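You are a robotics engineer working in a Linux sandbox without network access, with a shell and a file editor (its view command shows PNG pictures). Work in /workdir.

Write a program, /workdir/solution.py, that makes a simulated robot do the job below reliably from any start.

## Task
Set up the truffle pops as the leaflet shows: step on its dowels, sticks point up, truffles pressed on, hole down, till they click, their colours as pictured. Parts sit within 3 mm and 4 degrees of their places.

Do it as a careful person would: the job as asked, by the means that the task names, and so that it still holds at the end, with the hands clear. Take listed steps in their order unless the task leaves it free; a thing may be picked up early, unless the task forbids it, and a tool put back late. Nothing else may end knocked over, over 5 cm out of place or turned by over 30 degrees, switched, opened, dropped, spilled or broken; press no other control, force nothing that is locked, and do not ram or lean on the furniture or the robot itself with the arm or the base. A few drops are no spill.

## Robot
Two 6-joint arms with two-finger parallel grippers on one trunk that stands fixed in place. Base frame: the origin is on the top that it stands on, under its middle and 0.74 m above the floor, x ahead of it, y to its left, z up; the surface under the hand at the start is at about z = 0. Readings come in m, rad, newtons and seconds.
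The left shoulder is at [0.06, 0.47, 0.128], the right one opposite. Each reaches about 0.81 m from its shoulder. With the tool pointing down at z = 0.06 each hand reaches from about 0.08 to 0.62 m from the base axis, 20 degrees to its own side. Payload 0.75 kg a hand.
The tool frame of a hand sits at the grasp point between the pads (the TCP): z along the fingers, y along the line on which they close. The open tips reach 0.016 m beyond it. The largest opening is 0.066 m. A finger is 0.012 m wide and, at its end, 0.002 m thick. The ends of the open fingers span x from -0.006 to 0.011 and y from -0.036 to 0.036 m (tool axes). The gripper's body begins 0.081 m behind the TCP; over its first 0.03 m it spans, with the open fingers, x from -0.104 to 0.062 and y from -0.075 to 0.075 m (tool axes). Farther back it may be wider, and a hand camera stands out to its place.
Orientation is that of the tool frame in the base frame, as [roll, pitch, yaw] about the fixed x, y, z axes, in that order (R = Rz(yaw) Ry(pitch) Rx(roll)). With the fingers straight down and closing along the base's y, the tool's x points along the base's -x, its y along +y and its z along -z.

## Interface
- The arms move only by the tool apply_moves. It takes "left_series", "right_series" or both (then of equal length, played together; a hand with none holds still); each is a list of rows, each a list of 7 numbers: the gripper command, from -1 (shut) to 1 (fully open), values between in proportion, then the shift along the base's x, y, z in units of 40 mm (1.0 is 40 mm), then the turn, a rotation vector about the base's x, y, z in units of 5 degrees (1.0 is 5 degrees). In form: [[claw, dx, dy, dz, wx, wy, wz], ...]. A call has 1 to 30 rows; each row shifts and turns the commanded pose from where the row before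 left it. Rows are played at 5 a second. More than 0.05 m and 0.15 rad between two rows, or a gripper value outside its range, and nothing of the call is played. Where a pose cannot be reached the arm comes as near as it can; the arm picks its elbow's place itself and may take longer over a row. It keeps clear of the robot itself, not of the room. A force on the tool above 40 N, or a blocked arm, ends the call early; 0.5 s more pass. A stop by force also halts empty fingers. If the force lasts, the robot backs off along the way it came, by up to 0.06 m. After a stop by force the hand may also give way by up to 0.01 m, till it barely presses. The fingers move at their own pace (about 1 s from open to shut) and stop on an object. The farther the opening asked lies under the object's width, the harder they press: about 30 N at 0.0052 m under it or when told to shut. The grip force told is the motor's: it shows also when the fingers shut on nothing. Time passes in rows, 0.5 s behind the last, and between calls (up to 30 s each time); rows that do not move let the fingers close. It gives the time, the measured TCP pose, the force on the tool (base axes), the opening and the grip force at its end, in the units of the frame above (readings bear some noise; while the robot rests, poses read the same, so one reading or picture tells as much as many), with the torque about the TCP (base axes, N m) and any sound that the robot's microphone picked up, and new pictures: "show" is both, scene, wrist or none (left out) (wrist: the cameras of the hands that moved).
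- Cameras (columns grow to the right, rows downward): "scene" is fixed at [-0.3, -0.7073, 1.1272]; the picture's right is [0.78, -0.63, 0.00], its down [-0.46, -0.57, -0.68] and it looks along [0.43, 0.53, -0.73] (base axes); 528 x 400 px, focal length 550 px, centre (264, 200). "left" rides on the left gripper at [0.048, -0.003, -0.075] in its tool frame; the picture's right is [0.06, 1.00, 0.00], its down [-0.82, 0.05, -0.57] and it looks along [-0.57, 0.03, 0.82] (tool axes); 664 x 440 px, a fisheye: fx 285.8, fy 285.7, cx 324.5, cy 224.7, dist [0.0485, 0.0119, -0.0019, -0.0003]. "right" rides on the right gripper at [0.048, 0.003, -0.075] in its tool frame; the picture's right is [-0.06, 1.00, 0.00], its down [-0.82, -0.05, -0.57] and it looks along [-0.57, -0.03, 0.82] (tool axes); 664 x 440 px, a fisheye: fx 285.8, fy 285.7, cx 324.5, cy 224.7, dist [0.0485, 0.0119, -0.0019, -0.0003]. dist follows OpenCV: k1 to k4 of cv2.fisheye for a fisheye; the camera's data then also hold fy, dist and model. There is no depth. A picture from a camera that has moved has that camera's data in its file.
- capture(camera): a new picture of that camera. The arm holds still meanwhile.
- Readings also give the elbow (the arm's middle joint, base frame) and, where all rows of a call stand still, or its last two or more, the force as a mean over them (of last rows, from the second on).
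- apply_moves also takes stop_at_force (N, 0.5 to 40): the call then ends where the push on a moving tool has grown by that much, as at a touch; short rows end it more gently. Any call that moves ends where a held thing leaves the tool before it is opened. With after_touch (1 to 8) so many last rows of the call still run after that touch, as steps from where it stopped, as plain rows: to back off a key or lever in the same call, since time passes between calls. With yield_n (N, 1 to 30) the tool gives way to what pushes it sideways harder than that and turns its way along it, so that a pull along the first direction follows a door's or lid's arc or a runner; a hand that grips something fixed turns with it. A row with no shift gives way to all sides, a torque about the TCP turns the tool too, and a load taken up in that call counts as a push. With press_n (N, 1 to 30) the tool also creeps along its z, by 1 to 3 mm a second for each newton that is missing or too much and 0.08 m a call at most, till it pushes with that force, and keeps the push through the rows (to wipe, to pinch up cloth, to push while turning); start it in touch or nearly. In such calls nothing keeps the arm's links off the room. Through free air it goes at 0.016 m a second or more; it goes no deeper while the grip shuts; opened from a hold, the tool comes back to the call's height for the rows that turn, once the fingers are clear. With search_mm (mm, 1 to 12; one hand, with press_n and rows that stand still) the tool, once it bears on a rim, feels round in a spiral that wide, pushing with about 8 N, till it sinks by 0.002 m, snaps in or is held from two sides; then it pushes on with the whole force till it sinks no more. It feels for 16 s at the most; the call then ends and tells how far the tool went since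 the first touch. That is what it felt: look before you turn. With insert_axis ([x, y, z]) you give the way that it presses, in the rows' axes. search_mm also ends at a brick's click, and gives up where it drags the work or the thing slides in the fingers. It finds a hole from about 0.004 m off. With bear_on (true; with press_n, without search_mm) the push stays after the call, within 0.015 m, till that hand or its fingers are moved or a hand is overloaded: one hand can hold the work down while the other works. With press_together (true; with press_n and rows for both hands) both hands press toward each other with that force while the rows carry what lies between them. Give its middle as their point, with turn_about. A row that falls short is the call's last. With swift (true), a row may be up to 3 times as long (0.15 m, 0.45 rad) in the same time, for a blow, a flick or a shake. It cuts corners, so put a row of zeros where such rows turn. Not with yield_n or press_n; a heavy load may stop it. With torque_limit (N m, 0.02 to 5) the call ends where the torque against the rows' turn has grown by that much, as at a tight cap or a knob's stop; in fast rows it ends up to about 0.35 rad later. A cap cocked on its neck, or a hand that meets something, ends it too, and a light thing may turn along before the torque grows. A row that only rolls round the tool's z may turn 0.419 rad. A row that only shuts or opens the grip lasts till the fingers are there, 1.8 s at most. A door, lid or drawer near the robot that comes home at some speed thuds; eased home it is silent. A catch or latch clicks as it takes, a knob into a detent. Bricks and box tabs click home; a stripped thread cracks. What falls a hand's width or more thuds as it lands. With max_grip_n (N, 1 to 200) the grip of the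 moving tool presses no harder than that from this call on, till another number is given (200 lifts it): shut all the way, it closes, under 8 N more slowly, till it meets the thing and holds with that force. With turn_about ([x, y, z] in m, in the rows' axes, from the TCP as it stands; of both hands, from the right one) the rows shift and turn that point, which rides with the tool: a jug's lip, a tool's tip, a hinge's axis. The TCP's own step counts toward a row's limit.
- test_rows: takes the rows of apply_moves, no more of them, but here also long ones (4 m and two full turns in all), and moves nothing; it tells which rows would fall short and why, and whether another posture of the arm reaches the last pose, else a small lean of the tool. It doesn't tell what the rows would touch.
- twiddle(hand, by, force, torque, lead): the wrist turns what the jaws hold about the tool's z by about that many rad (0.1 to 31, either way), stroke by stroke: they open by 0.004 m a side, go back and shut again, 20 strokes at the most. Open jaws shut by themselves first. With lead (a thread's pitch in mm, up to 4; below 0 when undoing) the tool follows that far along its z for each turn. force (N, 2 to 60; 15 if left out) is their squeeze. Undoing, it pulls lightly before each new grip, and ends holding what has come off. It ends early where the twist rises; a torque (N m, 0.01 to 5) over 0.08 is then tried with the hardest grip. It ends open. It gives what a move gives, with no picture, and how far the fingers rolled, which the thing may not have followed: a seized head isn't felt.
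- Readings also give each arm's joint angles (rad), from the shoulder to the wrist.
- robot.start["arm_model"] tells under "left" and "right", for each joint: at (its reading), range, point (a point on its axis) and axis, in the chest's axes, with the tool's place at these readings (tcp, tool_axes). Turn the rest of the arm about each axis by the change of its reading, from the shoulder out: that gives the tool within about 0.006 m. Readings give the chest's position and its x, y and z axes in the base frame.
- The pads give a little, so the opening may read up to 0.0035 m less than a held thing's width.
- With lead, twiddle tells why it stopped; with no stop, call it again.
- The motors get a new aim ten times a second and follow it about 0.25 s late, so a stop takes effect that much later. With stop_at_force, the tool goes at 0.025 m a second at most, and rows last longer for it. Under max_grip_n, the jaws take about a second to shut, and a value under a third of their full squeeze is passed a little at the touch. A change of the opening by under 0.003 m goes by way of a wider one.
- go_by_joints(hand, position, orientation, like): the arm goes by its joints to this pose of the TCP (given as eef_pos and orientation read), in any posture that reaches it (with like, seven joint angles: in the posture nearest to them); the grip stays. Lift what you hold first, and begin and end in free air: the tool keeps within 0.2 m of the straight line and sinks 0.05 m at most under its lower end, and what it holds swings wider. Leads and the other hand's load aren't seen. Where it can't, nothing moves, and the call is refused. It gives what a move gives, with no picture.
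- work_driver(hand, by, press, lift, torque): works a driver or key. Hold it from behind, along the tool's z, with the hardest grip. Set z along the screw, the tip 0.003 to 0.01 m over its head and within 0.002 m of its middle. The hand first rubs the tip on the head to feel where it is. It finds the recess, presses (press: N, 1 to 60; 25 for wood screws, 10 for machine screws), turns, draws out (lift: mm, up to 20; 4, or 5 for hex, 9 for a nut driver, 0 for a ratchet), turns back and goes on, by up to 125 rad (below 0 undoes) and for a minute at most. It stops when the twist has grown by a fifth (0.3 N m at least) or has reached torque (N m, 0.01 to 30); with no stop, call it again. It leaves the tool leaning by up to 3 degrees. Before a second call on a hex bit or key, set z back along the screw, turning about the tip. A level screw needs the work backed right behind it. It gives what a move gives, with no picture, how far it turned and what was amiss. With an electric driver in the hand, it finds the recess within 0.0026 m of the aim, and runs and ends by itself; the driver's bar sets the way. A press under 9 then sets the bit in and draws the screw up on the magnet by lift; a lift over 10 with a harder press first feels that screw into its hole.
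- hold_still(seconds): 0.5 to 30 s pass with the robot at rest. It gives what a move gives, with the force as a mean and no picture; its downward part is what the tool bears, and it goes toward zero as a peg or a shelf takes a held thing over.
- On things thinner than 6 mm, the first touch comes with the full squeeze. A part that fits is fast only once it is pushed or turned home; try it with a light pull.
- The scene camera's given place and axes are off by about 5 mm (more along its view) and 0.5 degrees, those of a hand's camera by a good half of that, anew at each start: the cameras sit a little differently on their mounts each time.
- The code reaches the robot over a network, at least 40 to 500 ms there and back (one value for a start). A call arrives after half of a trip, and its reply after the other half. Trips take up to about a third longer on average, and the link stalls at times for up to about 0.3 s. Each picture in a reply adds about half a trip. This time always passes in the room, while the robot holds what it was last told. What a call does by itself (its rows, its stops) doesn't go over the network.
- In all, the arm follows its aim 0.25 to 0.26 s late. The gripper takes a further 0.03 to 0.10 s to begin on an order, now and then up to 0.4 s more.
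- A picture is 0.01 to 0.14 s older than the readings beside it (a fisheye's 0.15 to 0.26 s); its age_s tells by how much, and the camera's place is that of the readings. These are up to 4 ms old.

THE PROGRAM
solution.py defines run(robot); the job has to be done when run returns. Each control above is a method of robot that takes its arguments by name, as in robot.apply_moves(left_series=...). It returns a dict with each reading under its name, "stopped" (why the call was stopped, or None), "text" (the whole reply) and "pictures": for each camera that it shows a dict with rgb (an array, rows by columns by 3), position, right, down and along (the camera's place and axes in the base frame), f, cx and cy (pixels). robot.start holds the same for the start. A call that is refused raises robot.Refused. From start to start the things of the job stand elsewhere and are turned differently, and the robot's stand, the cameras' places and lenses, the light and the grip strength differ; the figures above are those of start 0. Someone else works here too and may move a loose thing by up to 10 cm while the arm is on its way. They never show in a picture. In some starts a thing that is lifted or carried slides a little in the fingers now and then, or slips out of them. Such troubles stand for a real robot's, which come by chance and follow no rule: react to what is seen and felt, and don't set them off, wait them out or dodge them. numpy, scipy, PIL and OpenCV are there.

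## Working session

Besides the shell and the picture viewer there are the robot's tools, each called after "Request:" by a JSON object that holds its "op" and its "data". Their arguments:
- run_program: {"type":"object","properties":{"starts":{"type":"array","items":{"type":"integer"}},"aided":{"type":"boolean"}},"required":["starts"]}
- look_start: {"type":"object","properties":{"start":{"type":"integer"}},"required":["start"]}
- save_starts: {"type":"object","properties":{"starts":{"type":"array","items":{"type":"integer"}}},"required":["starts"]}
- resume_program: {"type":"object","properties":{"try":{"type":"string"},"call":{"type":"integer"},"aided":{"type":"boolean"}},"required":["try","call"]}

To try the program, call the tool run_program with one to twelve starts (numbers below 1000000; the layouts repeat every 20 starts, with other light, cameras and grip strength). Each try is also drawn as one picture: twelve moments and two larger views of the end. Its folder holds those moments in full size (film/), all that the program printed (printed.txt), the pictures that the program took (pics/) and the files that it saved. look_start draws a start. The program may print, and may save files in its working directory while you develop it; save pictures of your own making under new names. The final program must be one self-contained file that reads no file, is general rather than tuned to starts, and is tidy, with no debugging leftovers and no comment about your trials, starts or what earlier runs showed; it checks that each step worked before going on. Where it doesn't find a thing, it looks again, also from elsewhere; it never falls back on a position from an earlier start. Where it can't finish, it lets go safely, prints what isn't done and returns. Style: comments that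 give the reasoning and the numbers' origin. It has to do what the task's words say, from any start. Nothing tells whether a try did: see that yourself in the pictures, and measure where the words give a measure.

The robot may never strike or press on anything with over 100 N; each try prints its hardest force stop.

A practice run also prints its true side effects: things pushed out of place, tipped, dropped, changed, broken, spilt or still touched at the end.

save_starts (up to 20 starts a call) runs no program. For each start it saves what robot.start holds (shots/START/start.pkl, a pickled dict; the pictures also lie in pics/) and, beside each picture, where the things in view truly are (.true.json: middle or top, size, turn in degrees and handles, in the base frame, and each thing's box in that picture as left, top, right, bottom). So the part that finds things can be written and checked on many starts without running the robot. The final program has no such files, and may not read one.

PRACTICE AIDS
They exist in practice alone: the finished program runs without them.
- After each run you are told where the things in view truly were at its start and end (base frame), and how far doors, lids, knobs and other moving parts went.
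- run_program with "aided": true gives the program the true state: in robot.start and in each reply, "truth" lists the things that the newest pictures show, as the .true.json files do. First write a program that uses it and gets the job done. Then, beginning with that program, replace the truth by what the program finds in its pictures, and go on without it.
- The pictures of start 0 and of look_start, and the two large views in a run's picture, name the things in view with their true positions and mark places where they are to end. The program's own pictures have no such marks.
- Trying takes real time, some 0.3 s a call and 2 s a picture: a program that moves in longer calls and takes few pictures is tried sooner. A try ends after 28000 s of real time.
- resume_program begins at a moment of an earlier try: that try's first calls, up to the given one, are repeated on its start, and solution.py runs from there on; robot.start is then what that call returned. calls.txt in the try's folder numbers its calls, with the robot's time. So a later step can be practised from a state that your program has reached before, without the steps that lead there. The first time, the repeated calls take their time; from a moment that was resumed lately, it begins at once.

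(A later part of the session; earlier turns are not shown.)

```bash
cd /workdir && cat src/50_arm.py src/60_room.py
```

```text
# ---------------------------------------------------------------------------
# What is known: the arms' errors and the blocks' poses, in one Kalman filter
# ---------------------------------------------------------------------------

HANDS = ("left", "right")


class Belief:
    """Each picture of a block corrects both the block's pose and the arm that took it.

    The hands lie up to 6 degrees from their readings. That is put down to an offset of each
    joint, sag under gravity, an offset of the tool, play in the gears and the reading's noise.
    """

    OFFSET, SAG, TOOL, PLAY, NOISE = (slice(6 * i, 6 * i + 6) for i in range(5))
    ARM_SPREAD = np.r_[np.array([1, 1, 1, 2.5, 1.5, 2.5]) * DEG,
                       [1e-6, 0.015, 0.015, 0.015, 0.02, 1e-6],
                       [0.001] * 3, [0.4 * DEG] * 3,
                       np.array([0.1, 0.08, 0.1, 0.4, 0.4, 0.25]) * DEG,
                       [0.0003] * 3, [0.08 * DEG] * 3]
    PAD_X = 0.0029  # the middle of the pads, which is the tool's origin here, from the given TCP

    def __init__(self, chains):
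        self.chains = chains
        self.part = {hand: slice(30 * i, 30 * i + 30) for i, hand in enumerate(HANDS)}
        self.part.update({name: slice(60 + 6 * i, 66 + 6 * i) for i, name in enumerate(SIZE)})
        self.spread = np.diag(np.r_[self.ARM_SPREAD, self.ARM_SPREAD, np.ones(18)] ** 2)
        self.errors = {hand: np.zeros(30) for hand in HANDS}
        for errors in self.errors.values():
            errors[self.TOOL][0] = self.PAD_X
        self.blocks = {}

    def _joint_errors(self, hand, joints):
        errors, lever = self.errors[hand], self.chains[hand].forward(joints)[1][2]
        return errors[self.OFFSET] + errors[self.PLAY] - errors[self.SAG] * lever

    def tool(self, hand, joints):
        """Where the tool truly is at these joint readings."""
        flange = self.chains[hand].forward(joints + self._joint_errors(hand, joints))[0]
        return flange @ nudge(self.errors[hand][self.TOOL] + self.errors[hand][self.NOISE])

    def joints(self, hand, tool):
        """The motors' angles at which the tool truly has this pose."""
        joints = self.chains[hand].joints(tool @ inv(nudge(self.errors[hand][self.TOOL])))
        return joints - self._joint_errors(hand, joints)

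    def moved(self, hand, way):
        """The play is new after some 10 cm of travel, the noise at every reading."""
        keep = np.ones(len(self.spread))
        mine = keep[self.part[hand]]
        mine[self.PLAY], mine[self.NOISE] = np.exp(-(way + 0.002) / 0.1), 0
        self.errors[hand] *= mine
        self.spread *= np.outer(keep, keep)
        self.spread[self.part[hand], self.part[hand]] += np.diag((1 - mine ** 2) * self.ARM_SPREAD ** 2)

    def place(self, name, frame):
        """Begin anew with a block that was found roughly; it lies about level."""
        part = self.part[name]
        self.blocks[name] = frame
        self.spread[part, :] = self.spread[:, part] = 0
        self.spread[part, part] = np.diag(np.square([0.012, 0.012, 0.001, 0.8 * DEG, 0.8 * DEG, 5 * DEG]))

    def touched(self, name, times=1.0):
        """The block may have slid a little, or rocked on the board's edge."""
        part, shake = self.part[name], np.r_[0.001, 0.001, 0.0002, 0.6 * DEG, 0.3 * DEG, 0.5 * DEG]
        self.spread[part, part] += np.diag(np.square(times * shake))

    def fit(self, arm, view, name, shape):
        """Fit a block to the arm's newest picture; nothing is learnt from it yet."""
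        block, tool = self.blocks[name], arm.tool
        jacobian = self.chains[arm.hand].forward(arm.joints)[1]
        own_axes = np.kron(np.eye(2), tool[:3, :3])
        lever = np.eye(6)
        lever[:3, 3:] = np.cross(block[:3, 3] - tool[:3, 3], np.eye(3))
        effect = np.zeros((6, len(self.spread)))
        effect[:, self.part[name]] = np.eye(6)
        effect[:, self.part[arm.hand]] = -np.kron(np.eye(2), block[:3, :3].T) @ lever @ np.hstack(
            [jacobian, -jacobian * jacobian[2], own_axes, jacobian, own_axes])
        spread = effect @ self.spread @ effect.T
        guess = inv(view.frame) @ block
        doubt = np.sqrt(np.diag(spread)[:3].max() + 0.01 * np.diag(spread)[3:].max())
        fit = Fit(view, shape, guess, spread, min(45, 6 + 3 * doubt * view.focal[0] / norm(guess[:3, 3])))
        fit.gain, fit.learnt = self.spread @ effect.T @ inv(spread), spread - fit.spread
        return fit

    def learn(self, fit):
        change = fit.gain @ fit.change
        self.spread -= fit.gain @ fit.learnt @ fit.gain.T
        self.spread = (self.spread + self.spread.T) / 2
        for hand in HANDS:
            self.errors[hand] += change[self.part[hand]]
        for name in self.blocks:
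            self.blocks[name] = self.blocks[name] @ nudge(change[self.part[name]])


# ---------------------------------------------------------------------------
# Moving an arm
# ---------------------------------------------------------------------------

WIDEST = 0.066


class Setback(Exception):
    """A step didn't work out; the job lets go safely, looks again and tries anew."""


def between(start, end, share, hand_length=0.2):
    """A pose on the way from one to another. The wrist goes straight, so it stays in reach."""
    axes = turn(share * turn_of(end[:3, :3] @ start[:3, :3].T)) @ start[:3, :3]
    wrists = [frame[:3, 3] - hand_length * frame[:3, 2] for frame in (start, end)]
    return pose(wrists[0] + share * (wrists[1] - wrists[0]) + hand_length * axes[:, 2], axes)


def path_through(frames, pace):
    """Poses at most `pace` and 0.11 rad apart, from behind the first frame to the last."""
    path = []
    for start, end in zip(frames, frames[1:]):
        change = nudge_of(inv(start) @ end)
        count = int(np.ceil(max(norm(change[:3]) / pace, norm(change[3:]) / 0.11, 1e-9)))
        path += [between(start, end, (i + 1) / count) for i in range(count)]
    return path


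class Arm:
    """One arm with its gripper and camera. All its poses are true ones, not readings."""

    # A joint stays put till its command is this far ahead (friction over stiffness), in rad.
    SLACK = np.array([5.0, 8.5, 7.5, 2.0, 2.0, 1.5]) / 1000
    STIFFNESS = 160  # N m / rad
    PLAY = np.array([4.0, 0, 0, 10, 8, 4]) / 1000  # a motor turns this far before its link follows

    def __init__(self, robot, hand, belief):
        self.robot, self.hand, self.belief = robot, hand, belief
        self.chain, self.side = belief.chains[hand], 1 if hand == "left" else -1
        self.asked, self.view = WIDEST, View(robot.start["pictures"][hand])
        self.cast = self.view.cast
        self._take(robot.start)
        self.command, self.load, self.clicked = self.reading, None, False
        # The given mount is some millimetres off; find_mount mends that.
        self.mount = pose(-X * belief.PAD_X) @ inv(self.reading) @ self.view.frame

    def _take(self, reply):
        def read(name):
            return np.array(reply[f"{self.hand}_{name}"], float)
        self.reading = pose(read("eef_pos"), Rotation.from_euler("xyz", read("orientation")).as_matrix())
        self.joints = self.chain.joints(self.reading)
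        self.opening = float(read("opening"))
        self.force = read("contact_force")  #DEV

    @property
    def tool(self):
        return self.belief.tool(self.hand, self.joints)

    @property
    def grip(self):
        return float(np.clip(2 * self.asked / WIDEST - 1, -1, 1))

    @property
    def camera(self):
        return self.tool @ self.mount

    def look(self):
        """A picture, with fresh readings since a resting arm still creeps a little."""
        self._play([[self.grip] + [0.0] * 6], look=True)
        return self.view

    def find_mount(self, view):
        """Fit the camera's place on the hand to the open fingers' outline."""
        doubt = np.diag(np.square([0.004] * 3 + [0.3 * DEG] * 3))
        fit = Fit(view, fingers_shape(self.opening), inv(self.mount), doubt, 35)
        found = fit.support[[1, 2, 4, 5]].min() > 60
        if found:
            self.mount = inv(fit.pose)
        return found

    def _play(self, rows, look=False):
        """Play rows in calls of 30. A stop of any kind is a setback."""
        for first in range(0, len(rows), 30):
            show = "wrist" if look and first + 30 >= len(rows) else "none"
            try:
                reply = self.robot.apply_moves(**{f"{self.hand}_series": rows[first:first + 30]}, show=show)
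            except self.robot.Refused as refusal:
                self.command = self.reading
                raise Setback(f"a move was refused ({refusal})") from refusal
            before = self.reading
            self._take(reply)
            way = nudge_of(inv(before) @ self.reading)
            self.belief.moved(self.hand, norm(way[:3]) + 0.2 * norm(way[3:]))
            sounds = " ".join(line for line in reply["text"].splitlines() if line.startswith("heard"))
            self.clicked |= "snap" in sounds or "click" in sounds
            if reply["stopped"] or "out of reach" in reply["text"]:
                self.command = self.reading  # the robot has put its command about there
                raise Setback(reply["stopped"] or f"the {self.hand} arm fell short")
        if look:
            self.view = View(reply["pictures"][self.hand], self.cast)
            self.view.frame = self.camera

    def _send(self, joint_path, look=False):
        """Command a series of joint angles."""
        frames = [self.command] + [self.chain.forward(joints)[0] for joints in joint_path]
        frames = frames[:1] + path_through(frames, 0.045)
        self.command = frames[-1]
        self._play([[self.grip, *((b[:3, 3] - a[:3, 3]) / 0.04).tolist(),
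                     *(turn_of(b[:3, :3] @ a[:3, :3].T) / (5 * DEG)).tolist()]
                    for a, b in zip(frames, frames[1:])], look)

    def go(self, *waypoints, pace=0.035, look=False, free=True):
        """Move through poses and come to rest at the last, `pace` m a row.

        Each joint's command leads by its slack; the last row takes the lead away, or the arm
        would creep on. Where a move through `free` air ends tells where the robot's command
        lies, which no reading gives.
        """
        path = path_through([self.tool, *waypoints], pace)
        joints = np.array([self.belief.joints(self.hand, frame) for frame in [self.tool] + path])
        led = joints[1:] + self.SLACK * np.clip(np.diff(joints, axis=0) * len(path) / 0.002, -1, 1)
        self._send([*led, led[-1], joints[-1]], look)
        if free:
            far_off = norm(self.reading[:3, 3] - self.command[:3, 3]) > 0.004
            self.command = between(self.command, self.reading, 0.8 if far_off else 0.4)

    def come_down(self, target, trust):
        """Reach a pose from a little above it, each joint always from the same side, and look.

        Friction and play then err alike every time, so the next go can make up for this one's
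        miss; since moves also scatter by 0.5 mm, it makes up for the share `trust` of it.
        """
        joints = np.array([self.belief.joints(self.hand, raised(target, h)) for h in (0.009, 0.006, 0.003, 0)])
        side = np.where(joints[-1] - joints[0] > -0.001, 1, -1)
        back, lead = joints[0] - side * (self.PLAY + 2 * self.SLACK), side * self.SLACK
        self._send([back, back, joints[0], *(joints[1:] + lead)], look=True)
        self.command = self.chain.forward(joints[-1] + lead + trust * (self.joints - joints[-1]))[0]

    def sink(self, depth, newtons=0.0, look=True):
        """Go on straight down, and then press. The joints keep their lead, so the hand doesn't stray.

        To press, each joint's command goes ahead by its share of the load. A command that
        merely lay lower would also drag the hand toward the shoulder.
        """
        path = [self.chain.joints(raised(self.command, -d)) for d in np.linspace(0, depth, int(depth / 0.003) + 2)]
        bend = self.chain.forward(self.joints)[1][2] / self.STIFFNESS
        self._send(path[1:] + [path[-1] - bend * n for n in np.linspace(0, newtons, int(newtons) + 2)[1:]], look)

    def ease(self):
        """Take the load off without moving."""
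        self._send([self.joints])

    def set_grip(self, opening, look=False):
        self.asked = opening
        if look or abs(opening - self.opening) > 0.001:
            self._play([[self.grip] + [0.0] * 6] * 2, look)

# ---------------------------------------------------------------------------
# Keeping clear of things
# ---------------------------------------------------------------------------


def hand_boxes(opening):
    """The hand as boxes (lowest and highest corner) in the tool's frame.

    Measured in side views from the other hand: wedge-shaped fingers with the 8 mm that they close
    by, their carriages, the rail, the small camera, the large housing opposite it, and the wrist.
    """
    depth = np.array([16, 8, 0, -10, -20, -30, -40, -57]) / 1000
    width = np.array([7.5, 10.5, 14, 18, 22, 26, 31]) / 1000
    thickness = np.array([5, 8.5, 13, 17.5, 21.5, 25, 28]) / 1000
    boxes = []
    for side in (-1, 1):
        for near, far, x, y in [*zip(depth, depth[1:], width, thickness), (-0.057, -0.081, 0.022, 0.030)]:
            across = sorted([side * max(opening / 2 - 0.008, 0), side * (opening / 2 + y)])
            boxes.append([[-x, across[0], far], [x, across[1], near]])
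    boxes += [[[-0.038, -0.077, -0.115], [0.028, 0.077, -0.081]],
              [[0.028, -0.012, -0.096], [0.064, 0.012, -0.070]],
              [[-0.115, -0.026, -0.160], [-0.038, 0.026, -0.103]],
              [[-0.040, -0.040, -0.230], [0.040, 0.040, -0.115]]]
    return np.array(boxes)


def beads(points, radius):
    """Obstacles are balls: rows of x, y, z and radius."""
    points = np.reshape(points, (-1, 3))
    return np.c_[points, np.full(len(points), radius)]


def block_beads(frame, size):
    steps = [np.linspace(-s / 2, s / 2, int(s / 0.011) + 2) for s in size[:2]]
    return beads(carry(frame, [[x, y, 0] for x in steps[0] for y in steps[1]]), 0.001)


def stick_beads(foot):
    return beads(carry(foot, np.outer(np.linspace(0.002, STICK_LENGTH - 0.002, 13), UP)), STICK_RADIUS)


def lowest(tool, boxes):
    """The height of the lowest corner of boxes that ride on the tool."""
    return tool[2, 3] + (boxes * tool[2, :3]).min(axis=1).sum(axis=1).min()


def clearance(tool, boxes, obstacles):
    """The least gap between boxes that ride on the tool and the obstacles, up to 3 cm."""
    local, margin = carry(inv(tool), obstacles[:, :3]), obstacles[:, 3:] + 0.03
    near = np.all((local + margin > boxes[:, 0].min(axis=0)) & (local - margin < boxes[:, 1].max(axis=0)), axis=1)
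    outside = np.maximum(boxes[:, 0] - local[near, None], local[near, None] - boxes[:, 1])
    gaps = norm(np.maximum(outside, 0), axis=2) + np.minimum(outside.max(axis=2), 0) - obstacles[near, 3:]
    return gaps.min(initial=0.03)


class Load:
    """What a hand holds: a step, stick or truffle, and its pose in the tool's frame.

    A truffle's frame lies in its middle, with the hole along -z.
    """

    # The height in its frame at which it is gripped, and how far out on the fingers that lies.
    GRIP = {"step": (-0.006, 0.0), "stick": (0.078, 0.005), "truffle": (0.0, 0.0035)}
    OPENING = {"step": 0.053, "stick": 0.019, "truffle": 0.045}  # 4 to 7 mm to spare on each side
    SQUEEZE = {"step": 0.034, "stick": 0.0, "truffle": 0.023}  # full force, but too little to flick it away
    WIDTH = {"step": (0.038, 0.047), "stick": (0.0015, 0.007), "truffle": (0.026, 0.035)}  # as it reads

    def __init__(self, kind, frame, flavour=None):
        self.kind, self.frame, self.flavour = kind, frame, flavour
        self.origin, self.tries = None, 0  # its pose when it was taken; how often it was offered up since
        self.skin = None  # a truffle's, for as long as it is sure where the hole faces

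    @classmethod
    def hold(cls, kind, lean):
        """The pose in the tool's frame of an upright thing that is taken `lean` degrees aslant."""
        height, depth = cls.GRIP[kind]
        return pose(UP * depth) @ inv(pose(UP * height, tool_axes(0, lean * DEG)))

    def fills(self, opening):
        return self.WIDTH[self.kind][0] < opening < self.WIDTH[self.kind][1]

    def boxes(self):
        points, half = {"step": (grid((0.1, 4), (0.008, 1), (0, 0)) - UP * 0.015, 0.015),
                        "stick": (grid((0, 0), (0, 0), (0.047, 5)) + UP * 0.05, 0.004),
                        "truffle": (np.zeros((1, 3)), 0.014)}[self.kind]
        return carry(self.frame, points)[:, None] + [[-half], [half]]
```

```bash
cd /workdir && cat src/70_bench.py
```

```text
# ---------------------------------------------------------------------------
# The bench: what lies where, looking for it, and getting about
# ---------------------------------------------------------------------------

ALL_ROUND = np.arange(0, 360, 15) * DEG
NO_WAY = (-np.inf, None)
SPOTS = grid((0.14, 7), (0.3, 15), (0, 0)) + [0.31, 0, BOARD_Z]  # where a truffle might be laid down

# Places and leans from which a hand sees its half of the bench; it can't hover over its own foot.
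STRIPS = ((0.16, 0.1, 2), (0.29, 0.1, 2), (0.42, 0.14, 2), (0.44, 0.38, 2), (0.33, 0.38, 2), (0.29, 0.36, -12),
          (0.13, 0.18, -22))


class Truffle:
    def __init__(self, middle, flavour, hole=-UP):
        self.middle, self.flavour, self.hole = middle, flavour, hole
        self.misses = 0


class Bench:
    def __init__(self, robot):
        self.robot = robot
        chest = robot.start["chest position"]
        self.belief = Belief({hand: Chain(robot.start["arm_model"][hand], chest) for hand in HANDS})
        self.arms = [Arm(robot, hand, self.belief) for hand in HANDS]
        self.blocks = self.belief.blocks
        self.step_on = False
        self.filled = {"holder": set(range(len(SLOTS))), "stand": set()}  # holes that have a stick
        self.topped = set()  # places that have a truffle
        self.truffles = []  # those that lie loose
        self.fallen = None  # the pose of a stick that lies loose
        self.flavours, self.panel = None, np.array([0.52, 0, 0.06])  # the leaflet, near till it is read
        self.flat = np.zeros(len(SPOTS))  # how far round each spot the bench was seen to be bare and smooth

    def other(self, arm):
        return self.arms[arm is self.arms[0]]

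    def carrier(self, kind):
        return next((arm for arm in self.arms if arm.load and arm.load.kind == kind), None)

    def socket(self, name, index):
        """The pose of a stick that stands in this hole."""
        return self.blocks[name] @ pose(HOLES[name][index] - UP * DEPTH[name])

    def pop(self, place):
        """The pose of the truffle at this place: the point reaches 1 mm past its middle."""
        return self.socket("stand", place) @ pose(UP * (STICK_LENGTH - 0.001))

    def shape(self, name):
        return {"stand": stand_shape(self.step_on, self.carrier("step"), self.filled["stand"]),
                "step": step_shape, "holder": holder_shape(self.filled["holder"])}[name]

    # -- getting about ------------------------------------------------------

    def obstacles(self, but=()):
        """All that a hand must miss, leaving out what it is about to touch."""
        found = {name: block_beads(frame, SIZE[name]) for name, frame in self.blocks.items()}
        if self.step_on:
            found["step"] = block_beads(self.blocks["stand"] @ STEP_SEAT, SIZE["step"])
        for name in self.filled.keys() & self.blocks.keys():
            for index in self.filled[name]:
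                found[name, index] = stick_beads(self.socket(name, index))
        for place in self.topped:
            found["pop", place] = beads(self.pop(place)[:3, 3], TRUFFLE_RADIUS + 0.002)
        for truffle in self.truffles:
            found[truffle] = beads(truffle.middle, TRUFFLE_RADIUS + 0.001)
        sheet = grid((0, 0), (0.22, 11), (0.14, 7)) + [0, 0.16, 0.08]  # the panel is its lower right corner
        found["leaflet"] = beads(self.panel + sheet + np.outer(0.005 + 0.3 * sheet[:, 2], X), 0.01)
        found["trunk"] = beads(np.outer(np.arange(0, 0.32, 0.02), UP), 0.05)
        for arm in self.arms:  # the robot keeps its hands 12 cm from each arm's foot
            found[arm] = beads(arm.chain.shoulder + np.outer([-0.1, -0.02, 0.02], UP), [0.12, 0.07, 0.07])
        return np.concatenate([balls for key, balls in found.items() if key not in but])

    @staticmethod
    def lifted(arm, frame, z):
        """The pose raised to at least z; drawn toward the shoulder, or tipped, to stay in reach."""
        frame = at_height(frame, max(z, frame[2, 3]))
        for _ in range(6):
            wrist = arm.chain.to_wrist(frame)
            room = np.sqrt((arm.chain.upper + arm.chain.fore - 0.008) ** 2 - wrist[2] ** 2)
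            frame = pose(level(heading(wrist)) * min(0, room - norm(wrist[:2]))) @ frame
            joints = arm.chain.joints(frame)
            joints[4] = min(joints[4], Chain.BEND)
            reached = arm.chain.forward(joints)[0]
            frame[:3, :3] = reached[:3, :3]
        return reached

    def travel(self, arm, target, look=False):
        """Rise, cross and come down, at the least height that clears everything by 2 cm."""
        other, boxes = self.other(arm), hand_boxes(arm.opening)
        if arm.load:
            boxes = np.concatenate([boxes, arm.load.boxes()])
        low, high = np.split(hand_boxes(other.opening), 2, axis=1)
        other_hand = carry(other.tool, low + (high - low) * (0.5 + grid(*[(0.5, 1)] * 3)))
        obstacles = np.concatenate([self.obstacles(), beads(other_hand, 0.012)])
        start, routes = arm.tool, []
        for z in np.arange(min(start[2, 3], target[2, 3], 0.26), 0.29, 0.02):
            route = arm.chain.swing(self.lifted(arm, start, z), self.lifted(arm, target, z))
            # A truffle, 5 cm high at most, may lie anywhere by now.
            gap = min(min(clearance(frame, boxes, obstacles), lowest(frame, boxes) - 0.04) for frame in route)
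            routes.append((gap - 0.02 * z, z, route))
            if gap > 0.02:
                break
        z, route = max(routes, key=lambda tried: tried[0])[1:]
        if max(r[0] for r in routes) < 0.005: say('   tight travel', mm(max(r[0] for r in routes) + 0.02 * z))  #DEV
        rise, fall = ([self.lifted(arm, end, h) for h in np.arange(end[2, 3], z, 0.03)] for end in (start, target))
        arm.go(*rise[1:], *route[::3], route[-1], *fall[:0:-1], target, look=look)

    def park(self, arm):
        rest = pose([0.30, arm.side * 0.42, 0.23], tool_axes(-arm.side * 12 * DEG, 10 * DEG))
        if norm(rest[:3, 3] - arm.tool[:3, 3]) > 0.03:
            self.travel(arm, rest)

    def best_turn(self, arm, frame, hold, opening, obstacles, turns=ALL_ROUND, toll=lambda tool: 0):
        """How to turn a thing about the z of its pose `frame`, if the tool has it at `hold`.

        Gives the merit and the turn. Merit is the hand's gap to the obstacles, up to 12 mm, less
        a little for a stretched, leaning or twisted arm, and less the `toll` on the tool's pose.
        """
        boxes, best = hand_boxes(opening), NO_WAY
        obstacles = obstacles[norm(obstacles[:, :2] - frame[:2, 3], axis=1) < 0.24 + obstacles[:, 3]]
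        for by in turns:
            tool = frame @ spun(by) @ inv(hold)
            spare = min(arm.chain.spare(tool), arm.chain.spare(raised(tool, 0.06)))
            if spare <= 0:
                continue
            elbow, spin = arm.chain.joints(tool)[[2, 5]]
            merit = 0.2 * min(spare, 0.02) - 0.002 * abs(spin) - 0.006 * angle(tool[:3, 2], -UP)
            merit -= 0.05 * max(0, 0.95 - elbow)  # straighter than this, its height scatters by 3 mm
            merit -= toll(tool)
            if merit + 0.012 > best[0]:
                gap = min(clearance(raised(tool, h), boxes, obstacles) for h in (0, 0.015, 0.035, 0.06))
                gap = min(gap, lowest(tool, boxes[boxes[:, 1, 2] < -0.025]) - BOARD_Z - 0.008)  # over the tray's rim
                if gap > 0.001 and merit + min(gap, 0.012) > best[0]:
                    best = merit + min(gap, 0.012), spun(by)
        return best

    def poor_view(self, arm, name):
        """A toll on poses from which little of a block shows above the fingers."""
        marks = carry(self.blocks[name], grid((0.5, 3), (0.5, 1), (0, 0)) * SIZE[name])

        def toll(tool):
            pixels = arm.view.project(carry(inv(tool @ arm.mount), marks))
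            return 0.015 * max(0, 0.45 - np.mean(arm.view.shows(pixels) & (pixels[:, 1] < 190)))
        return toll

    # -- looking --------------------------------------------------------------

    def viewpoint(self, arm, point, height, lean=0, swing=0):
        """A pose whose camera, `height` above `point`, sees it just above the fingertips.

        The hand is swung about the vertical, and tipped toward the point till that is in reach.
        """
        outward = heading(point - arm.chain.shoulder)
        for tip in sorted(np.arange(-48, 64, 4) * DEG, key=abs):
            axes = turn(level(outward - np.pi / 2) * tip) @ tool_axes(outward + arm.side * swing * DEG, lean * DEG)
            sight = axes @ [-np.sin(12 * DEG), 0, np.cos(12 * DEG)]
            tool = pose(point + sight * height / sight[2] - axes @ arm.mount[:3, 3], axes)
            if arm.chain.spare(tool) > 0.005:
                return tool
        raise Setback(f"the {arm.hand} hand can't look at {point.round(2)}")

    def peer(self, arm, point, height, lean=0, swing=0):
        """Look at a point from above, from higher up if something stands in the hand's way."""
        self.park(self.other(arm))
        for height in np.arange(height, height + 0.16, 0.03):
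            tool = self.viewpoint(arm, point, height, lean, swing)
            if clearance(tool, hand_boxes(arm.opening), self.obstacles()) > 0.02:
                break
        self.travel(arm, tool, look=True)

    def peer_across(self, arm, middle, length, height, lean=0):
        """The picture is wide and low, so something long should lie across it."""
        across = (heading(length) - heading(middle - arm.chain.shoulder)) % np.pi - np.pi / 2
        self.peer(arm, middle, height, lean, arm.side * np.clip(across / DEG, -70, 70))

    def free_arm(self, point):
        """The empty hand that is nearest to a point, opened so that its fingers hide little."""
        arm = min(self.arms, key=lambda arm: (arm.load is not None, norm(point - arm.chain.shoulder)))
        arm.set_grip(WIDEST)
        return arm

    def fit(self, arm, name):
        """A block fitted to the arm's newest picture, and how many spots on it show bare board."""
        fit = self.belief.fit(arm, arm.view, name, self.shape(name))
        top = grid((1, 10), (1, 3), (0, 0)) * (SIZE[name] / 2 - 0.003)
        pixels = arm.view.project(carry(fit.pose, top))
        glare = sample(arm.view.raw.max(axis=2), pixels) >= 250  # which bleaches wood, too
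        fit.bare = np.sum(arm.view.grey(pixels) * np.where(glare, 0.25, 1))
        return fit

    def sight(self, arm, name, least=0):
        """Learn from the arm's newest picture where a block is. False if it isn't there."""
        fit = self.fit(arm, name)
        good = fit.edge_count >= least and fit.surprise < 7 and fit.bare < 7
        if not good or fit.bare > 2: say('   sight', name, good, 'bare', fit.bare, 'edges', fit.edge_count, 'surprise', round(fit.surprise, 1)); note('sight', arm.view, name=name, T=fit.pose)  #DEV
        if good:
            self.belief.learn(fit)
            arm.view.frame = arm.camera
        return good

    def rough(self, view, name):
        """Begin anew with a block where a picture shows it, facing as it did before."""
        frame = find_block(view, name, self.blocks.get("stand") if name == "step" else None)
        if frame is not None:
            backward = frame[:3, 0] @ self.blocks.get(name, frame)[:3, 0] < 0
            self.belief.place(name, frame @ spun(np.pi * backward))
        return frame is not None

    def recognise(self, arm, name):
        """Find a block afresh in the arm's newest picture.

        A neighbour of its colour may draw the rough find along its length, so shifts are tried
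        too. The holes tell the bare stand's front.
        """
        def likeness(frame):
            self.blocks[name] = frame
            fit = self.fit(arm, name)
            return fit.edge_count + 50 * fit.hole_count - 20 * fit.bare - 5 * fit.surprise

        if not self.rough(arm.view, name):
            return False
        turns = (0, np.pi) if name == "stand" and not self.step_on else (0,)
        self.blocks[name] = max([self.blocks[name] @ pose(X * shift) @ spun(by)
                                 for shift in (0, 0.02, -0.02, 0.045, -0.045) for by in turns], key=likeness)
        if name != "holder" and not self.step_on and self.fit(arm, name).hole_count < 3:
            return False
        return self.sight(arm, name, least=250)

    def sweep(self):
        """Look down on the whole bench, strip by strip; yields the arm after each picture."""
        for arm in self.arms[::-1]:
            if arm.load is None:
                arm.set_grip(WIDEST)
                for x, y, lean in STRIPS:
                    self.park(self.other(arm))
                    self.travel(arm, pose([x, arm.side * y, 0.23], tool_axes(0, lean * DEG)), look=True)
                    yield arm

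    def locate(self, name):
        """Find a block: where it was last, where the scene camera shows it, then everywhere."""
        def seen_closely():
            for _ in range(3):
                middle, length = self.blocks[name][:3, 3], self.blocks[name][:3, 0]
                arm = self.free_arm(middle)
                self.peer_across(arm, middle, length, 0.24)
                found = self.recognise(arm, name)
                if norm(self.blocks[name][:3, 3] - middle) < 0.04:
                    return found
            return False

        if name in self.blocks and seen_closely():
            return
        if self.rough(self.scene(), name) and seen_closely():
            return
        if not any(self.rough(arm.view, name) and seen_closely() for arm in self.sweep()):
            raise Setback(f"the {name} isn't to be seen")

    def measure_stick(self, view):
        """The pose of a fallen stick that this picture may show, from two closer ones; or None."""
        found = find_stick(view, self.obstacles(but=list(SIZE)))
        say('   stick?', found is not None, round(view.best)); note('lying', view, known=self.obstacles(but=list(SIZE)))  #DEV
        if found is None:
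            return None
        ends = view.frame[:3, 3] + found[0] * (0.03 - view.frame[2, 3]) / found[0][:, 2:]
        arm, seen = self.free_arm(ends.mean(axis=0)), []
        for lean in (20, -12, 4, 36):
            self.peer_across(arm, ends.mean(axis=0), ends[1] - ends[0], 0.14, lean)
            found = find_stick(arm.view, self.obstacles(but=list(SIZE)))
            say('   close', found and round(found[1], 2), round(arm.view.best), mm(arm.camera[:3, 3])); note('lying', arm.view, known=self.obstacles(but=list(SIZE)))  #DEV
            if found is None or abs(found[1]) > 0.9:  # thinner than a point: that end is hidden
                continue
            order = 1 if (found[0][1] - found[0][0]) @ (ends[1] - ends[0]) > 0 else -1
            seen.append((arm.camera[:3, 3], found[0][::order], found[1] * order))
            for earlier in seen[:-1]:
                eyes, rays, tapers = (np.array(both) for both in zip(earlier, seen[-1]))
                foot, point = (crossing(eyes, rays[:, end]) for end in ((0, 1) if tapers.sum() > 0 else (1, 0)))
                say('   pair', mm(foot), mm(point), mm(norm(point - foot)), tapers, tr('stick', (foot + point) / 2))  #DEV
                sound = angle(*rays).min() > 12 * DEG and tapers.prod() > 0  # from two sides, and agreed on the point
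                if sound and abs(norm(point - foot) - STICK_LENGTH) < 0.008:
                    along, side = unit(point - foot), unit(np.cross(UP, point - foot))
                    return pose(foot, np.c_[np.cross(side, along), side, along])
        return None

    def locate_stick(self):
        """Look for a fallen stick along the way that sticks are carried, then everywhere."""
        def looks():
            for share, swing in ((0, 0), (0.5, 0), (1, 0), (0, 60), (1, 60)):
                point = between(self.blocks["holder"], self.blocks["stand"], share, 0)[:3, 3]
                arm = self.free_arm(point)
                self.peer(arm, point, 0.26, swing=swing)
                yield arm
            yield from self.sweep()

        found = (self.measure_stick(arm.view) for arm in looks())
        self.fallen = next((frame for frame in found if frame is not None), None)

    def scene(self):
        for arm in self.arms:
            self.park(arm)
        return View(self.robot.capture(camera="scene")["pictures"]["scene"])

    def note_truffles(self, view):
        """Bring the list of loose truffles up to date with a picture."""
        def steep(point):
            return angle(point - view.frame[:3, 3], -UP) < 50 * DEG

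        def on_block(point):
            return any(np.all(np.abs(carry(inv(frame), point)[:2]) < SIZE[name][:2] / 2 + 0.005)
                       for name, frame in self.blocks.items())

        patch = grid((0.008, 1), (0.008, 1), (0, 0))
        self.truffles = [truffle for truffle in self.truffles
                         if not (steep(truffle.middle) and view.grey(view.pixels(truffle.middle + patch)).all())]
        for middle, ball in find_truffles(view):
            by_size = carry(view.frame, ball.middle)
            doubtful = (on_block(by_size) or on_block(middle)) and ball.cover < 0.7  # wood is much like almond
            if steep(middle) and middle[0] < self.panel[0] + 0.02 and not doubtful:
                middle = by_size if on_block(by_size) else middle
                known = [truffle for truffle in self.truffles
                         if truffle.flavour == ball.flavour and norm((truffle.middle - middle)[:2]) < 0.028]
                if known:
                    known[0].middle = middle
                else:
                    self.truffles.append(Truffle(middle, ball.flavour))

    def search(self, enough):
        """Note the truffles, the flat free spots and the leaflet, strip by strip, till `enough()`."""
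        for arm in self.sweep():
            view = arm.view
            self.note_truffles(view)
            rough = ndimage.maximum_filter(view.roughness(), 11)
            for half in (0.012, 0.02, 0.03):
                pixels = view.pixels(SPOTS[:, None] + grid((half, 3), (half, 3), (0, 0)))
                smooth = np.all(view.grey(pixels) & (sample(rough, pixels) < 0.025), axis=1)
                self.flat = np.maximum(self.flat, half * smooth)
            self.flavours, self.panel = read_leaflet(view) or (self.flavours, self.panel)
            if enough():
                return True
        return False

    def survey(self):
        """Find the blocks, learn both arms' errors on the stand, and read the leaflet."""
        for arm in self.arms:
            mounted = arm.find_mount(View(self.robot.start["pictures"][arm.hand]))
            self.park(arm)
            if not arm.find_mount(arm.look()) and not mounted:
                raise Setback(f"the {arm.hand} camera doesn't show its fingers")
        scene = self.scene()
        for name in SIZE:
            self.rough(scene, name)
        for name in ("holder", "stand", "step"):
            self.locate(name)
        for arm in self.arms:
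            for height, lean, swing in ((0.2, 0, 70), (0.15, 25, 30), (0.17, 10, -35)):
                self.peer(arm, self.blocks["stand"][:3, 3], height, lean, swing)
                self.sight(arm, "stand", least=150) or self.recognise(arm, "stand")
                self.note_truffles(arm.view)
        self.search(lambda: self.flavours and len(self.truffles) >= len(PLACES))
        if not self.flavours:
            raise Setback("the leaflet couldn't be read")
```

```bash
cd /workdir && cat src/10_geom.py src/20_chain.py; sed -n 560,693p src/90_job.py
```

```text
"""Sets up the truffle pops as the leaflet shows: the step, eight sticks, then eight truffles.

The hands lie millimetres and degrees from their readings, and the force readings are mostly
friction, while the holes leave less than a millimetre of play. So the work is done by eye: the
hand's camera measures the part in the fingers and the place for it in one and the same picture.

Each step is checked by the fingers' opening, a picture or the click. One that fails raises
Setback; the hands then draw back, look afresh for whatever has moved or fallen, and go on from
what they find.
"""

import itertools

import cv2
import numpy as np
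from scipy import ndimage
from scipy.spatial import KDTree
from scipy.spatial.transform import Rotation

# ---------------------------------------------------------------------------
# Geometry. Lengths are in m and poses are 4 x 4 matrices.
# ---------------------------------------------------------------------------

DEG = np.pi / 180
X, Y, UP = np.eye(3)
inv, norm = np.linalg.inv, np.linalg.norm


def unit(v):
    return v / (norm(v, axis=-1, keepdims=True) + 1e-12)


def turn(vector):
    """Rotation matrix of a rotation vector."""
    return cv2.Rodrigues(np.asarray(vector, float))[0]


def turn_of(matrix):
    """Rotation vector of a rotation matrix."""
    return Rotation.from_matrix(matrix).as_rotvec()


def turn_between(a, b):
    """The least rotation that takes direction a to direction b."""
    return turn(unit(np.cross(a, b)) * angle(a, b))


def angle(a, b):
    return np.arctan2(norm(np.cross(a, b), axis=-1), np.sum(a * b, axis=-1))


def pose(point=(0, 0, 0), axes=None):
    result = np.eye(4)
    result[:3, 3] = point
    if axes is not None:
        result[:3, :3] = axes
    return result


def nudge(six):
    """The pose made of a shift and a rotation vector."""
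    return pose(six[:3], turn(six[3:]))


def nudge_of(frame):
    return np.r_[frame[:3, 3], turn_of(frame[:3, :3])]


def carry(frame, points):
    return np.asarray(points) @ frame[:3, :3].T + frame[:3, 3]


def raised(frame, height):
    return pose(UP * height) @ frame


def at_height(frame, z):
    return raised(frame, z - frame[2, 3])


def heading(vector):
    return np.arctan2(vector[1], vector[0])


def level(azimuth):
    return np.array([np.cos(azimuth), np.sin(azimuth), 0.0])


def tool_axes(azimuth, lean):
    """Fingers down, then swung by `lean` toward `azimuth`; they close along a level line."""
    return turn(UP * azimuth) @ turn(Y * (np.pi - lean))


def axes_along(z):
    """Axes with this z; their x stands square on Y where it can."""
    x = unit(np.cross(Y if abs(z[1]) < 0.9 else UP, z))
    return np.c_[x, np.cross(z, x), z]


def spun(by):
    return pose(axes=turn(UP * by))


def crossing(points, ways):
    """The point that is nearest to all of some lines."""
    squares = np.eye(3) - np.einsum("ni,nj->nij", ways, ways)
    return np.linalg.lstsq(squares.sum(axis=0), np.einsum("nij,nj->i", squares, points), rcond=None)[0]


def grid(*ranges):
    """All combinations of 2 n + 1 values each within +-half, for (half, n) pairs."""
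    axes = np.meshgrid(*(np.linspace(-half, half, 2 * n + 1) for half, n in ranges), indexing="ij")
    return np.stack(axes, axis=-1).reshape(-1, len(ranges))


def circle(count):
    angles = np.arange(count) * 2 * np.pi / count
    return np.c_[np.cos(angles), np.sin(angles)]


# ---------------------------------------------------------------------------
# An arm's joints
# ---------------------------------------------------------------------------


class Chain:
    """Waist, shoulder, elbow and a three-joint wrist, with the lengths of the arm model."""

    FLANGE = turn(Y * np.pi / 2)  # the fingers point along the last link
    BEND = 2.1  # the wrist's end at 2.2 rad, less its error

    def __init__(self, model, chest):
        points = np.array(model["point"]) + chest
        self.shoulder = points[1]
        self.upper, self.fore = norm(points[3] - points[1]), norm(points[5] - points[3])
        self.hand = norm(np.add(model["tcp"], chest) - points[5])

    def forward(self, joints):
        """The tool's pose, and its shift and turn for each rad of each joint."""
        axes, point, hinges, places = np.eye(3), self.shoulder, [], []
        links = (0, self.upper, self.fore, 0, 0, self.hand)
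        for value, hinge, link in zip(joints, (UP, Y, Y, X, Y, X), links):
            hinges.append(axes @ hinge)
            places.append(point)
            axes = axes @ turn(hinge * value)
            point = point + axes[:, 0] * link
        jacobian = np.c_[np.cross(hinges, point - np.array(places)), hinges].T
        return pose(point, axes @ self.FLANGE), jacobian

    def to_wrist(self, tool):
        return tool[:3, 3] - self.hand * tool[:3, 2] - self.shoulder

    def joints(self, tool):
        """The joint angles for a pose, elbow up and wrist bent downward."""
        wrist = self.to_wrist(tool)
        cosine = (wrist @ wrist - self.upper ** 2 - self.fore ** 2) / (2 * self.upper * self.fore)
        waist, elbow = heading(wrist), np.arccos(np.clip(cosine, -1, 1))
        lift = -np.arctan2(wrist[2], norm(wrist[:2]))
        lift -= np.arctan2(self.fore * np.sin(elbow), self.upper + self.fore * np.cos(elbow))
        rest = (turn(UP * waist) @ turn(Y * (lift + elbow))).T @ tool[:3, :3] @ self.FLANGE.T
        return np.array([waist, lift, elbow, np.arctan2(rest[1, 0], -rest[2, 0]),
                         np.arccos(np.clip(rest[0, 0], -1, 1)), np.arctan2(rest[0, 1], rest[0, 2])])

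    def swing(self, start, end):
        """Poses some 3 cm apart on the way between two, when each joint turns evenly."""
        first, last = self.joints(start), self.joints(end)
        count = int(np.abs((last - first) / [0.06, 0.06, 0.08, 0.1, 0.1, 0.1]).max()) + 2
        return [self.forward(joints)[0] for joints in np.linspace(first, last, count)]

    def spare(self, tool):
        """How far a pose lies inside the arm's range, in m; a joint's rad counts as 0.1 m.

        A straight elbow or wrist is left out too: there a tiny shift needs a big joint move.
        So are a hand close to its own upper arm and an elbow that swings out sideways past its
        shoulder, where a wall may stand.
        """
        waist, lift, elbow, roll, bend, spin = self.joints(tool)
        stretch = self.upper + self.fore - 0.012 - norm(self.to_wrist(tool))
        outward = self.upper * np.cos(lift) * np.sin(waist) * np.sign(self.shoulder[1])
        return min(stretch, 0.035 - outward, norm(self.to_wrist(tool)[:2]) - 0.14,
                   0.1 * min(2.6 - elbow, 1.7 - abs(roll), bend - 0.3, self.BEND - bend, 2.9 - abs(spin)))
                self.peer(arm, self.pop(place)[:3, 3], 0.16, swing=swing)
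                self.watch(arm, "stand")
                unseen = {other for other in unseen if not stands(arm.view, other)}
        return places - unseen

    def inspect(self):
        """Look at every pop once more; a place that has no truffle after all is done again."""
        self.topped = self.seen_topped(self.topped)
        self.checked = not self.due(self.topped)

    def draw_back(self, arm):
        """Raise a hand clear of the work, from wherever a setback has left it."""
        arm.ease()
        if arm.load and not arm.load.fills(arm.opening):
            print(f"The {arm.load.kind} has slipped out of the {arm.hand} hand.")
            self.stray |= arm.load.kind == "truffle" and self.pending is None
            arm.load = None
        if arm is self.carrier("truffle") and self.pending is not None and self.impaled(arm):
            arm.load = None
        if arm.load is None and arm.asked in Load.SQUEEZE.values():
            arm.set_grip(arm.opening + 0.014)
        if arm.tool[2, 3] < 0.19:
            arm.go(raised(arm.tool, 0.03), pace=0.005, free=False)
            arm.go(self.lifted(arm, arm.tool, 0.21), pace=0.02)

    def recover(self):
        """After a setback: get the hands clear and look afresh at what is still needed."""
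        for arm in self.arms:
            self.draw_back(arm)
        if self.surveyed:
            self.locate("stand")
            if not self.step_on and not self.carrier("step"):
                self.locate("step")
            elif self.filled["holder"]:
                self.locate("holder")
        if sum(map(len, self.filled.values())) < len(PLACES) and not self.carrier("stick"):
            self.locate_stick()
        if self.stray:
            self.search(lambda: len(self.truffles) + len(self.topped) >= len(PLACES))
        self.upset = self.stray = False

    def advance(self):
        if self.upset:
            self.recover()
        elif not self.surveyed:
            self.survey()
            self.surveyed = True
            say('SURVEY', self.flavours, self.panel, len(self.truffles), self.flat.sum(), tr('stand', self.blocks['stand'][:3, 3]))  #DEV
        elif not self.step_on:
            self.fit_step()
        elif self.due(self.filled["stand"]) and self.carrier("truffle"):
            self.lay_down(self.carrier("truffle"))
        elif self.due(self.filled["stand"]):
            self.plant_stick()
        elif not self.swept:  # now that the step and the sticks hide less of the bench
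            self.search(lambda: False)
            self.swept = True
        elif self.pending is not None and not self.carrier("truffle"):
            self.press_again()
        elif self.due(self.topped) or self.pending is not None:
            self.top_stick()
        else:
            self.inspect()

    def undone(self):
        """What is still to do, in words."""
        words = [] if self.step_on else ["the step isn't on its dowels"]
        for part, done in (("stick", self.filled["stand"]), ("truffle", self.topped)):
            words += [f"place {place + 1} has no {part}" for place in range(len(PLACES)) if place not in done]
        return words + ([] if self.checked else ["the pops aren't checked"])

    def put_back(self, arm):
        """Put a step where it lay, or as near as there is room, and a stick into the holder."""
        load, obstacles = arm.load, self.obstacles()
        if load.kind == "stick":
            rests = [(0, self.socket("holder", slot)) for slot in set(range(len(SLOTS))) - self.filled["holder"]]
        else:
            rests = []
            for shift in grid((0.06, 4), (0.06, 4), (0, 0)):
                gap = clearance(pose(shift) @ load.origin, block_bounds(SIZE["step"])[None], obstacles)
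                rests.append((3 * min(gap, 0.005) - 0.3 * norm(shift), pose(shift) @ load.origin))
        plans = []
        for fitness, rest in rests:
            merit, spin = self.best_turn(arm, rest, load.frame, Load.OPENING[load.kind], obstacles,
                                         ALL_ROUND if load.kind == "stick" else [0])
            plans.append((merit + fitness, rest, spin))
        rest, spin = self.best_of(plans, f"there is nowhere to put the {load.kind}")
        tool = rest @ spin @ inv(load.frame)
        self.park(self.other(arm))
        self.travel(arm, raised(tool, 0.04), look=True)
        if load.kind == "stick":
            self.watch(arm, "holder")
        for trust in (0.85, 0.5):
            arm.come_down(raised(tool, 0.03), trust)
        arm.sink(0.032)
        if load.kind == "step":
            self.belief.place("step", rest)
        self.let_go(arm)

    def finish(self):
        """Leave both hands empty, open and clear of the work."""
        for arm in sorted(self.arms, key=lambda arm: arm.tool[2, 3]):
            self.draw_back(arm)
        for arm in self.arms:
            if arm.load and arm.load.kind == "truffle":
                self.lay_down(arm)
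            elif arm.load:
                self.put_back(arm)
            self.park(arm)


def run(robot):
    robot = begin(robot)  #DEV
    job = Job(robot)
    job = resumed(job)  #DEV
    least = len(job.undone())
    while job.undone() and job.idle < PATIENCE:
        if ckpt(job): break  #DEV
        try:
            job.advance()
        except TROUBLES as setback:
            print(f"Setback: {setback}.")
            say('SETBACK', setback, '' if isinstance(setback, Setback) else 'BUG ' + traceback.format_exc())  #DEV
            job.upset = True
        least, job.idle = (len(job.undone()), 0) if len(job.undone()) < least else (least, job.idle + 1)
    for _ in range(3):
        try:
            job.finish()
            break
        except TROUBLES as setback:
            print(f"Setback: {setback}.")
    flaws = job.undone() + [f"the truffle at place {place + 1} didn't click" for place in sorted(job.silent)]
    print("Not done: " + "; ".join(flaws) + "." if flaws else "The truffle pops are set up.")
    say('END', job.checked, job.filled, job.topped, 'cpu', time.process_time())  #DEV
```

```bash
cd /workdir && cat runs/025_start119/printed.txt | head -40; grep -n "stop\|block" runs/025_start119/log.txt | head; grep -h "etback" runs/02[15]*/log.txt | sed 's/^[^ ]* *[^ ]* *//' | cut -c1-110 | sort | uniq -c | sort -rn | head -30
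```

```text
Setback: stopped in row 16 (left hand): the force on the tool passed its limit at 40 N (the readings are from after the stop); the commanded pose is now the measured one.
Setback: stopped in row 15 (left hand): the force on the tool passed its limit at 40 N (the readings are from after the stop); the commanded pose is now the measured one.
Setback: stopped in row 15 (left hand): the force on the tool passed its limit at 42 N (the readings are from after the stop); the commanded pose is now the measured one.
Setback: stopped in row 15 (left hand): the force on the tool passed its limit at 40 N (the readings are from after the stop); the commanded pose is now the measured one.
Setback: stopped in row 16 (left hand): the force on the tool passed its limit at 40 N (the readings are from after the stop); the commanded pose is now the measured one.
Setback: stopped in row 16 (left hand): the arm was blocked (hand on something outside); the commanded pose is now the measured one.
Setback: stopped in row 16 (left hand): the arm was blocked (hand on something outside); the commanded pose is now the measured one.
Setback: stopped in row 16 (left hand): the force on the tool passed its limit at 40 N (the readings are from after the stop); the commanded pose is now the measured one.
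Setback: stopped in row 15 (left hand): the force on the tool passed its limit at 41 N (the readings are from after the stop); the commanded pose is now the measured one.
Setback: stopped in row 16 (left hand): the force on the tool passed its limit at 40 N (the readings are from after the stop); the commanded pose is now the measured one.
Setback: stopped in row 15 (left hand): the force on the tool passed its limit at 41 N (the readings are from after the stop); the commanded pose is now the measured one.
Setback: stopped in row 15 (left hand): the force on the tool passed its limit at 42 N (the readings are from after the stop); the commanded pose is now the measured one.
Setback: stopped in row 15 (left hand): the force on the tool passed its limit at 40 N (the readings are from after the stop); the commanded pose is now the measured one.
Setback: stopped in row 16 (left hand): the arm was blocked (hand on something outside); the commanded pose is now the measured one.
Setback: stopped in row 16 (left hand): the force on the tool passed its limit at 40 N (the readings are from after the stop); the commanded pose is now the measured one.
Setback: stopped in row 16 (left hand): the force on the tool passed its limit at 40 N (the readings are from after the stop); the commanded pose is now the measured one.
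Setback: stopped in row 16 (left hand): the arm was blocked (hand on something outside); the commanded pose is now the measured one.
Setback: stopped in row 16 (left hand): the force on the tool passed its limit at 40 N (the readings are from after the stop); the commanded pose is now the measured one.
Setback: stopped in row 15 (left hand): the force on the tool passed its limit at 41 N (the readings are from after the stop); the commanded pose is now the measured one.
Setback: stopped in row 15 (left hand): the force on the tool passed its limit at 41 N (the readings are from after the stop); the commanded pose is now the measured one.
Not done: the step isn't on its dowels; place 1 has no stick; place 2 has no stick; place 3 has no stick; place 4 has no stick; place 5 has no stick; place 6 has no stick; place 7 has no stick; place 8 has no stick; place 1 has no truffle; place 2 has no truffle; place 3 has no truffle; place 4 has no truffle; place 5 has no truffle; place 6 has no truffle; place 7 has no truffle; place 8 has no truffle; the pops aren't checked.
19:[10 34]    >> stopped in row 16 (left hand): the force on the tool passed its limit at 40 N (the readings are from after the stop); the commanded pose is now the measured one
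20:[10 34] SETBACK stopped in row 16 (left hand): the force on the tool passed its limit at 40 N (the readings are from after the stop); the commanded pose is now the measured one 
39:[21 65]    >> stopped in row 15 (left hand): the force on the tool passed its limit at 40 N (the readings are from after the stop); the commanded pose is now the measured one
40:[21 65] SETBACK stopped in row 15 (left hand): the force on the tool passed its limit at 40 N (the readings are from after the stop); the commanded pose is now the measured one 
59:[32 96]    >> stopped in row 15 (left hand): the force on the tool passed its limit at 42 N (the readings are from after the stop); the commanded pose is now the measured one
60:[32 96] SETBACK stopped in row 15 (left hand): the force on the tool passed its limit at 42 N (the readings are from after the stop); the commanded pose is now the measured one 
79:[43 126]    >> stopped in row 15 (left hand): the force on the tool passed its limit at 40 N (the readings are from after the stop); the commanded pose is now the measured one
80:[43 126] SETBACK stopped in row 15 (left hand): the force on the tool passed its limit at 40 N (the readings are from after the stop); the commanded pose is now the measured one 
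99:[54 158]    >> stopped in row 16 (left hand): the force on the tool passed its limit at 40 N (the readings are from after the stop); the commanded pose is now the measured one
100:[54 158] SETBACK stopped in row 16 (left hand): the force on the tool passed its limit at 40 N (the readings are from after the stop); the commanded pose is now the measured one 
```

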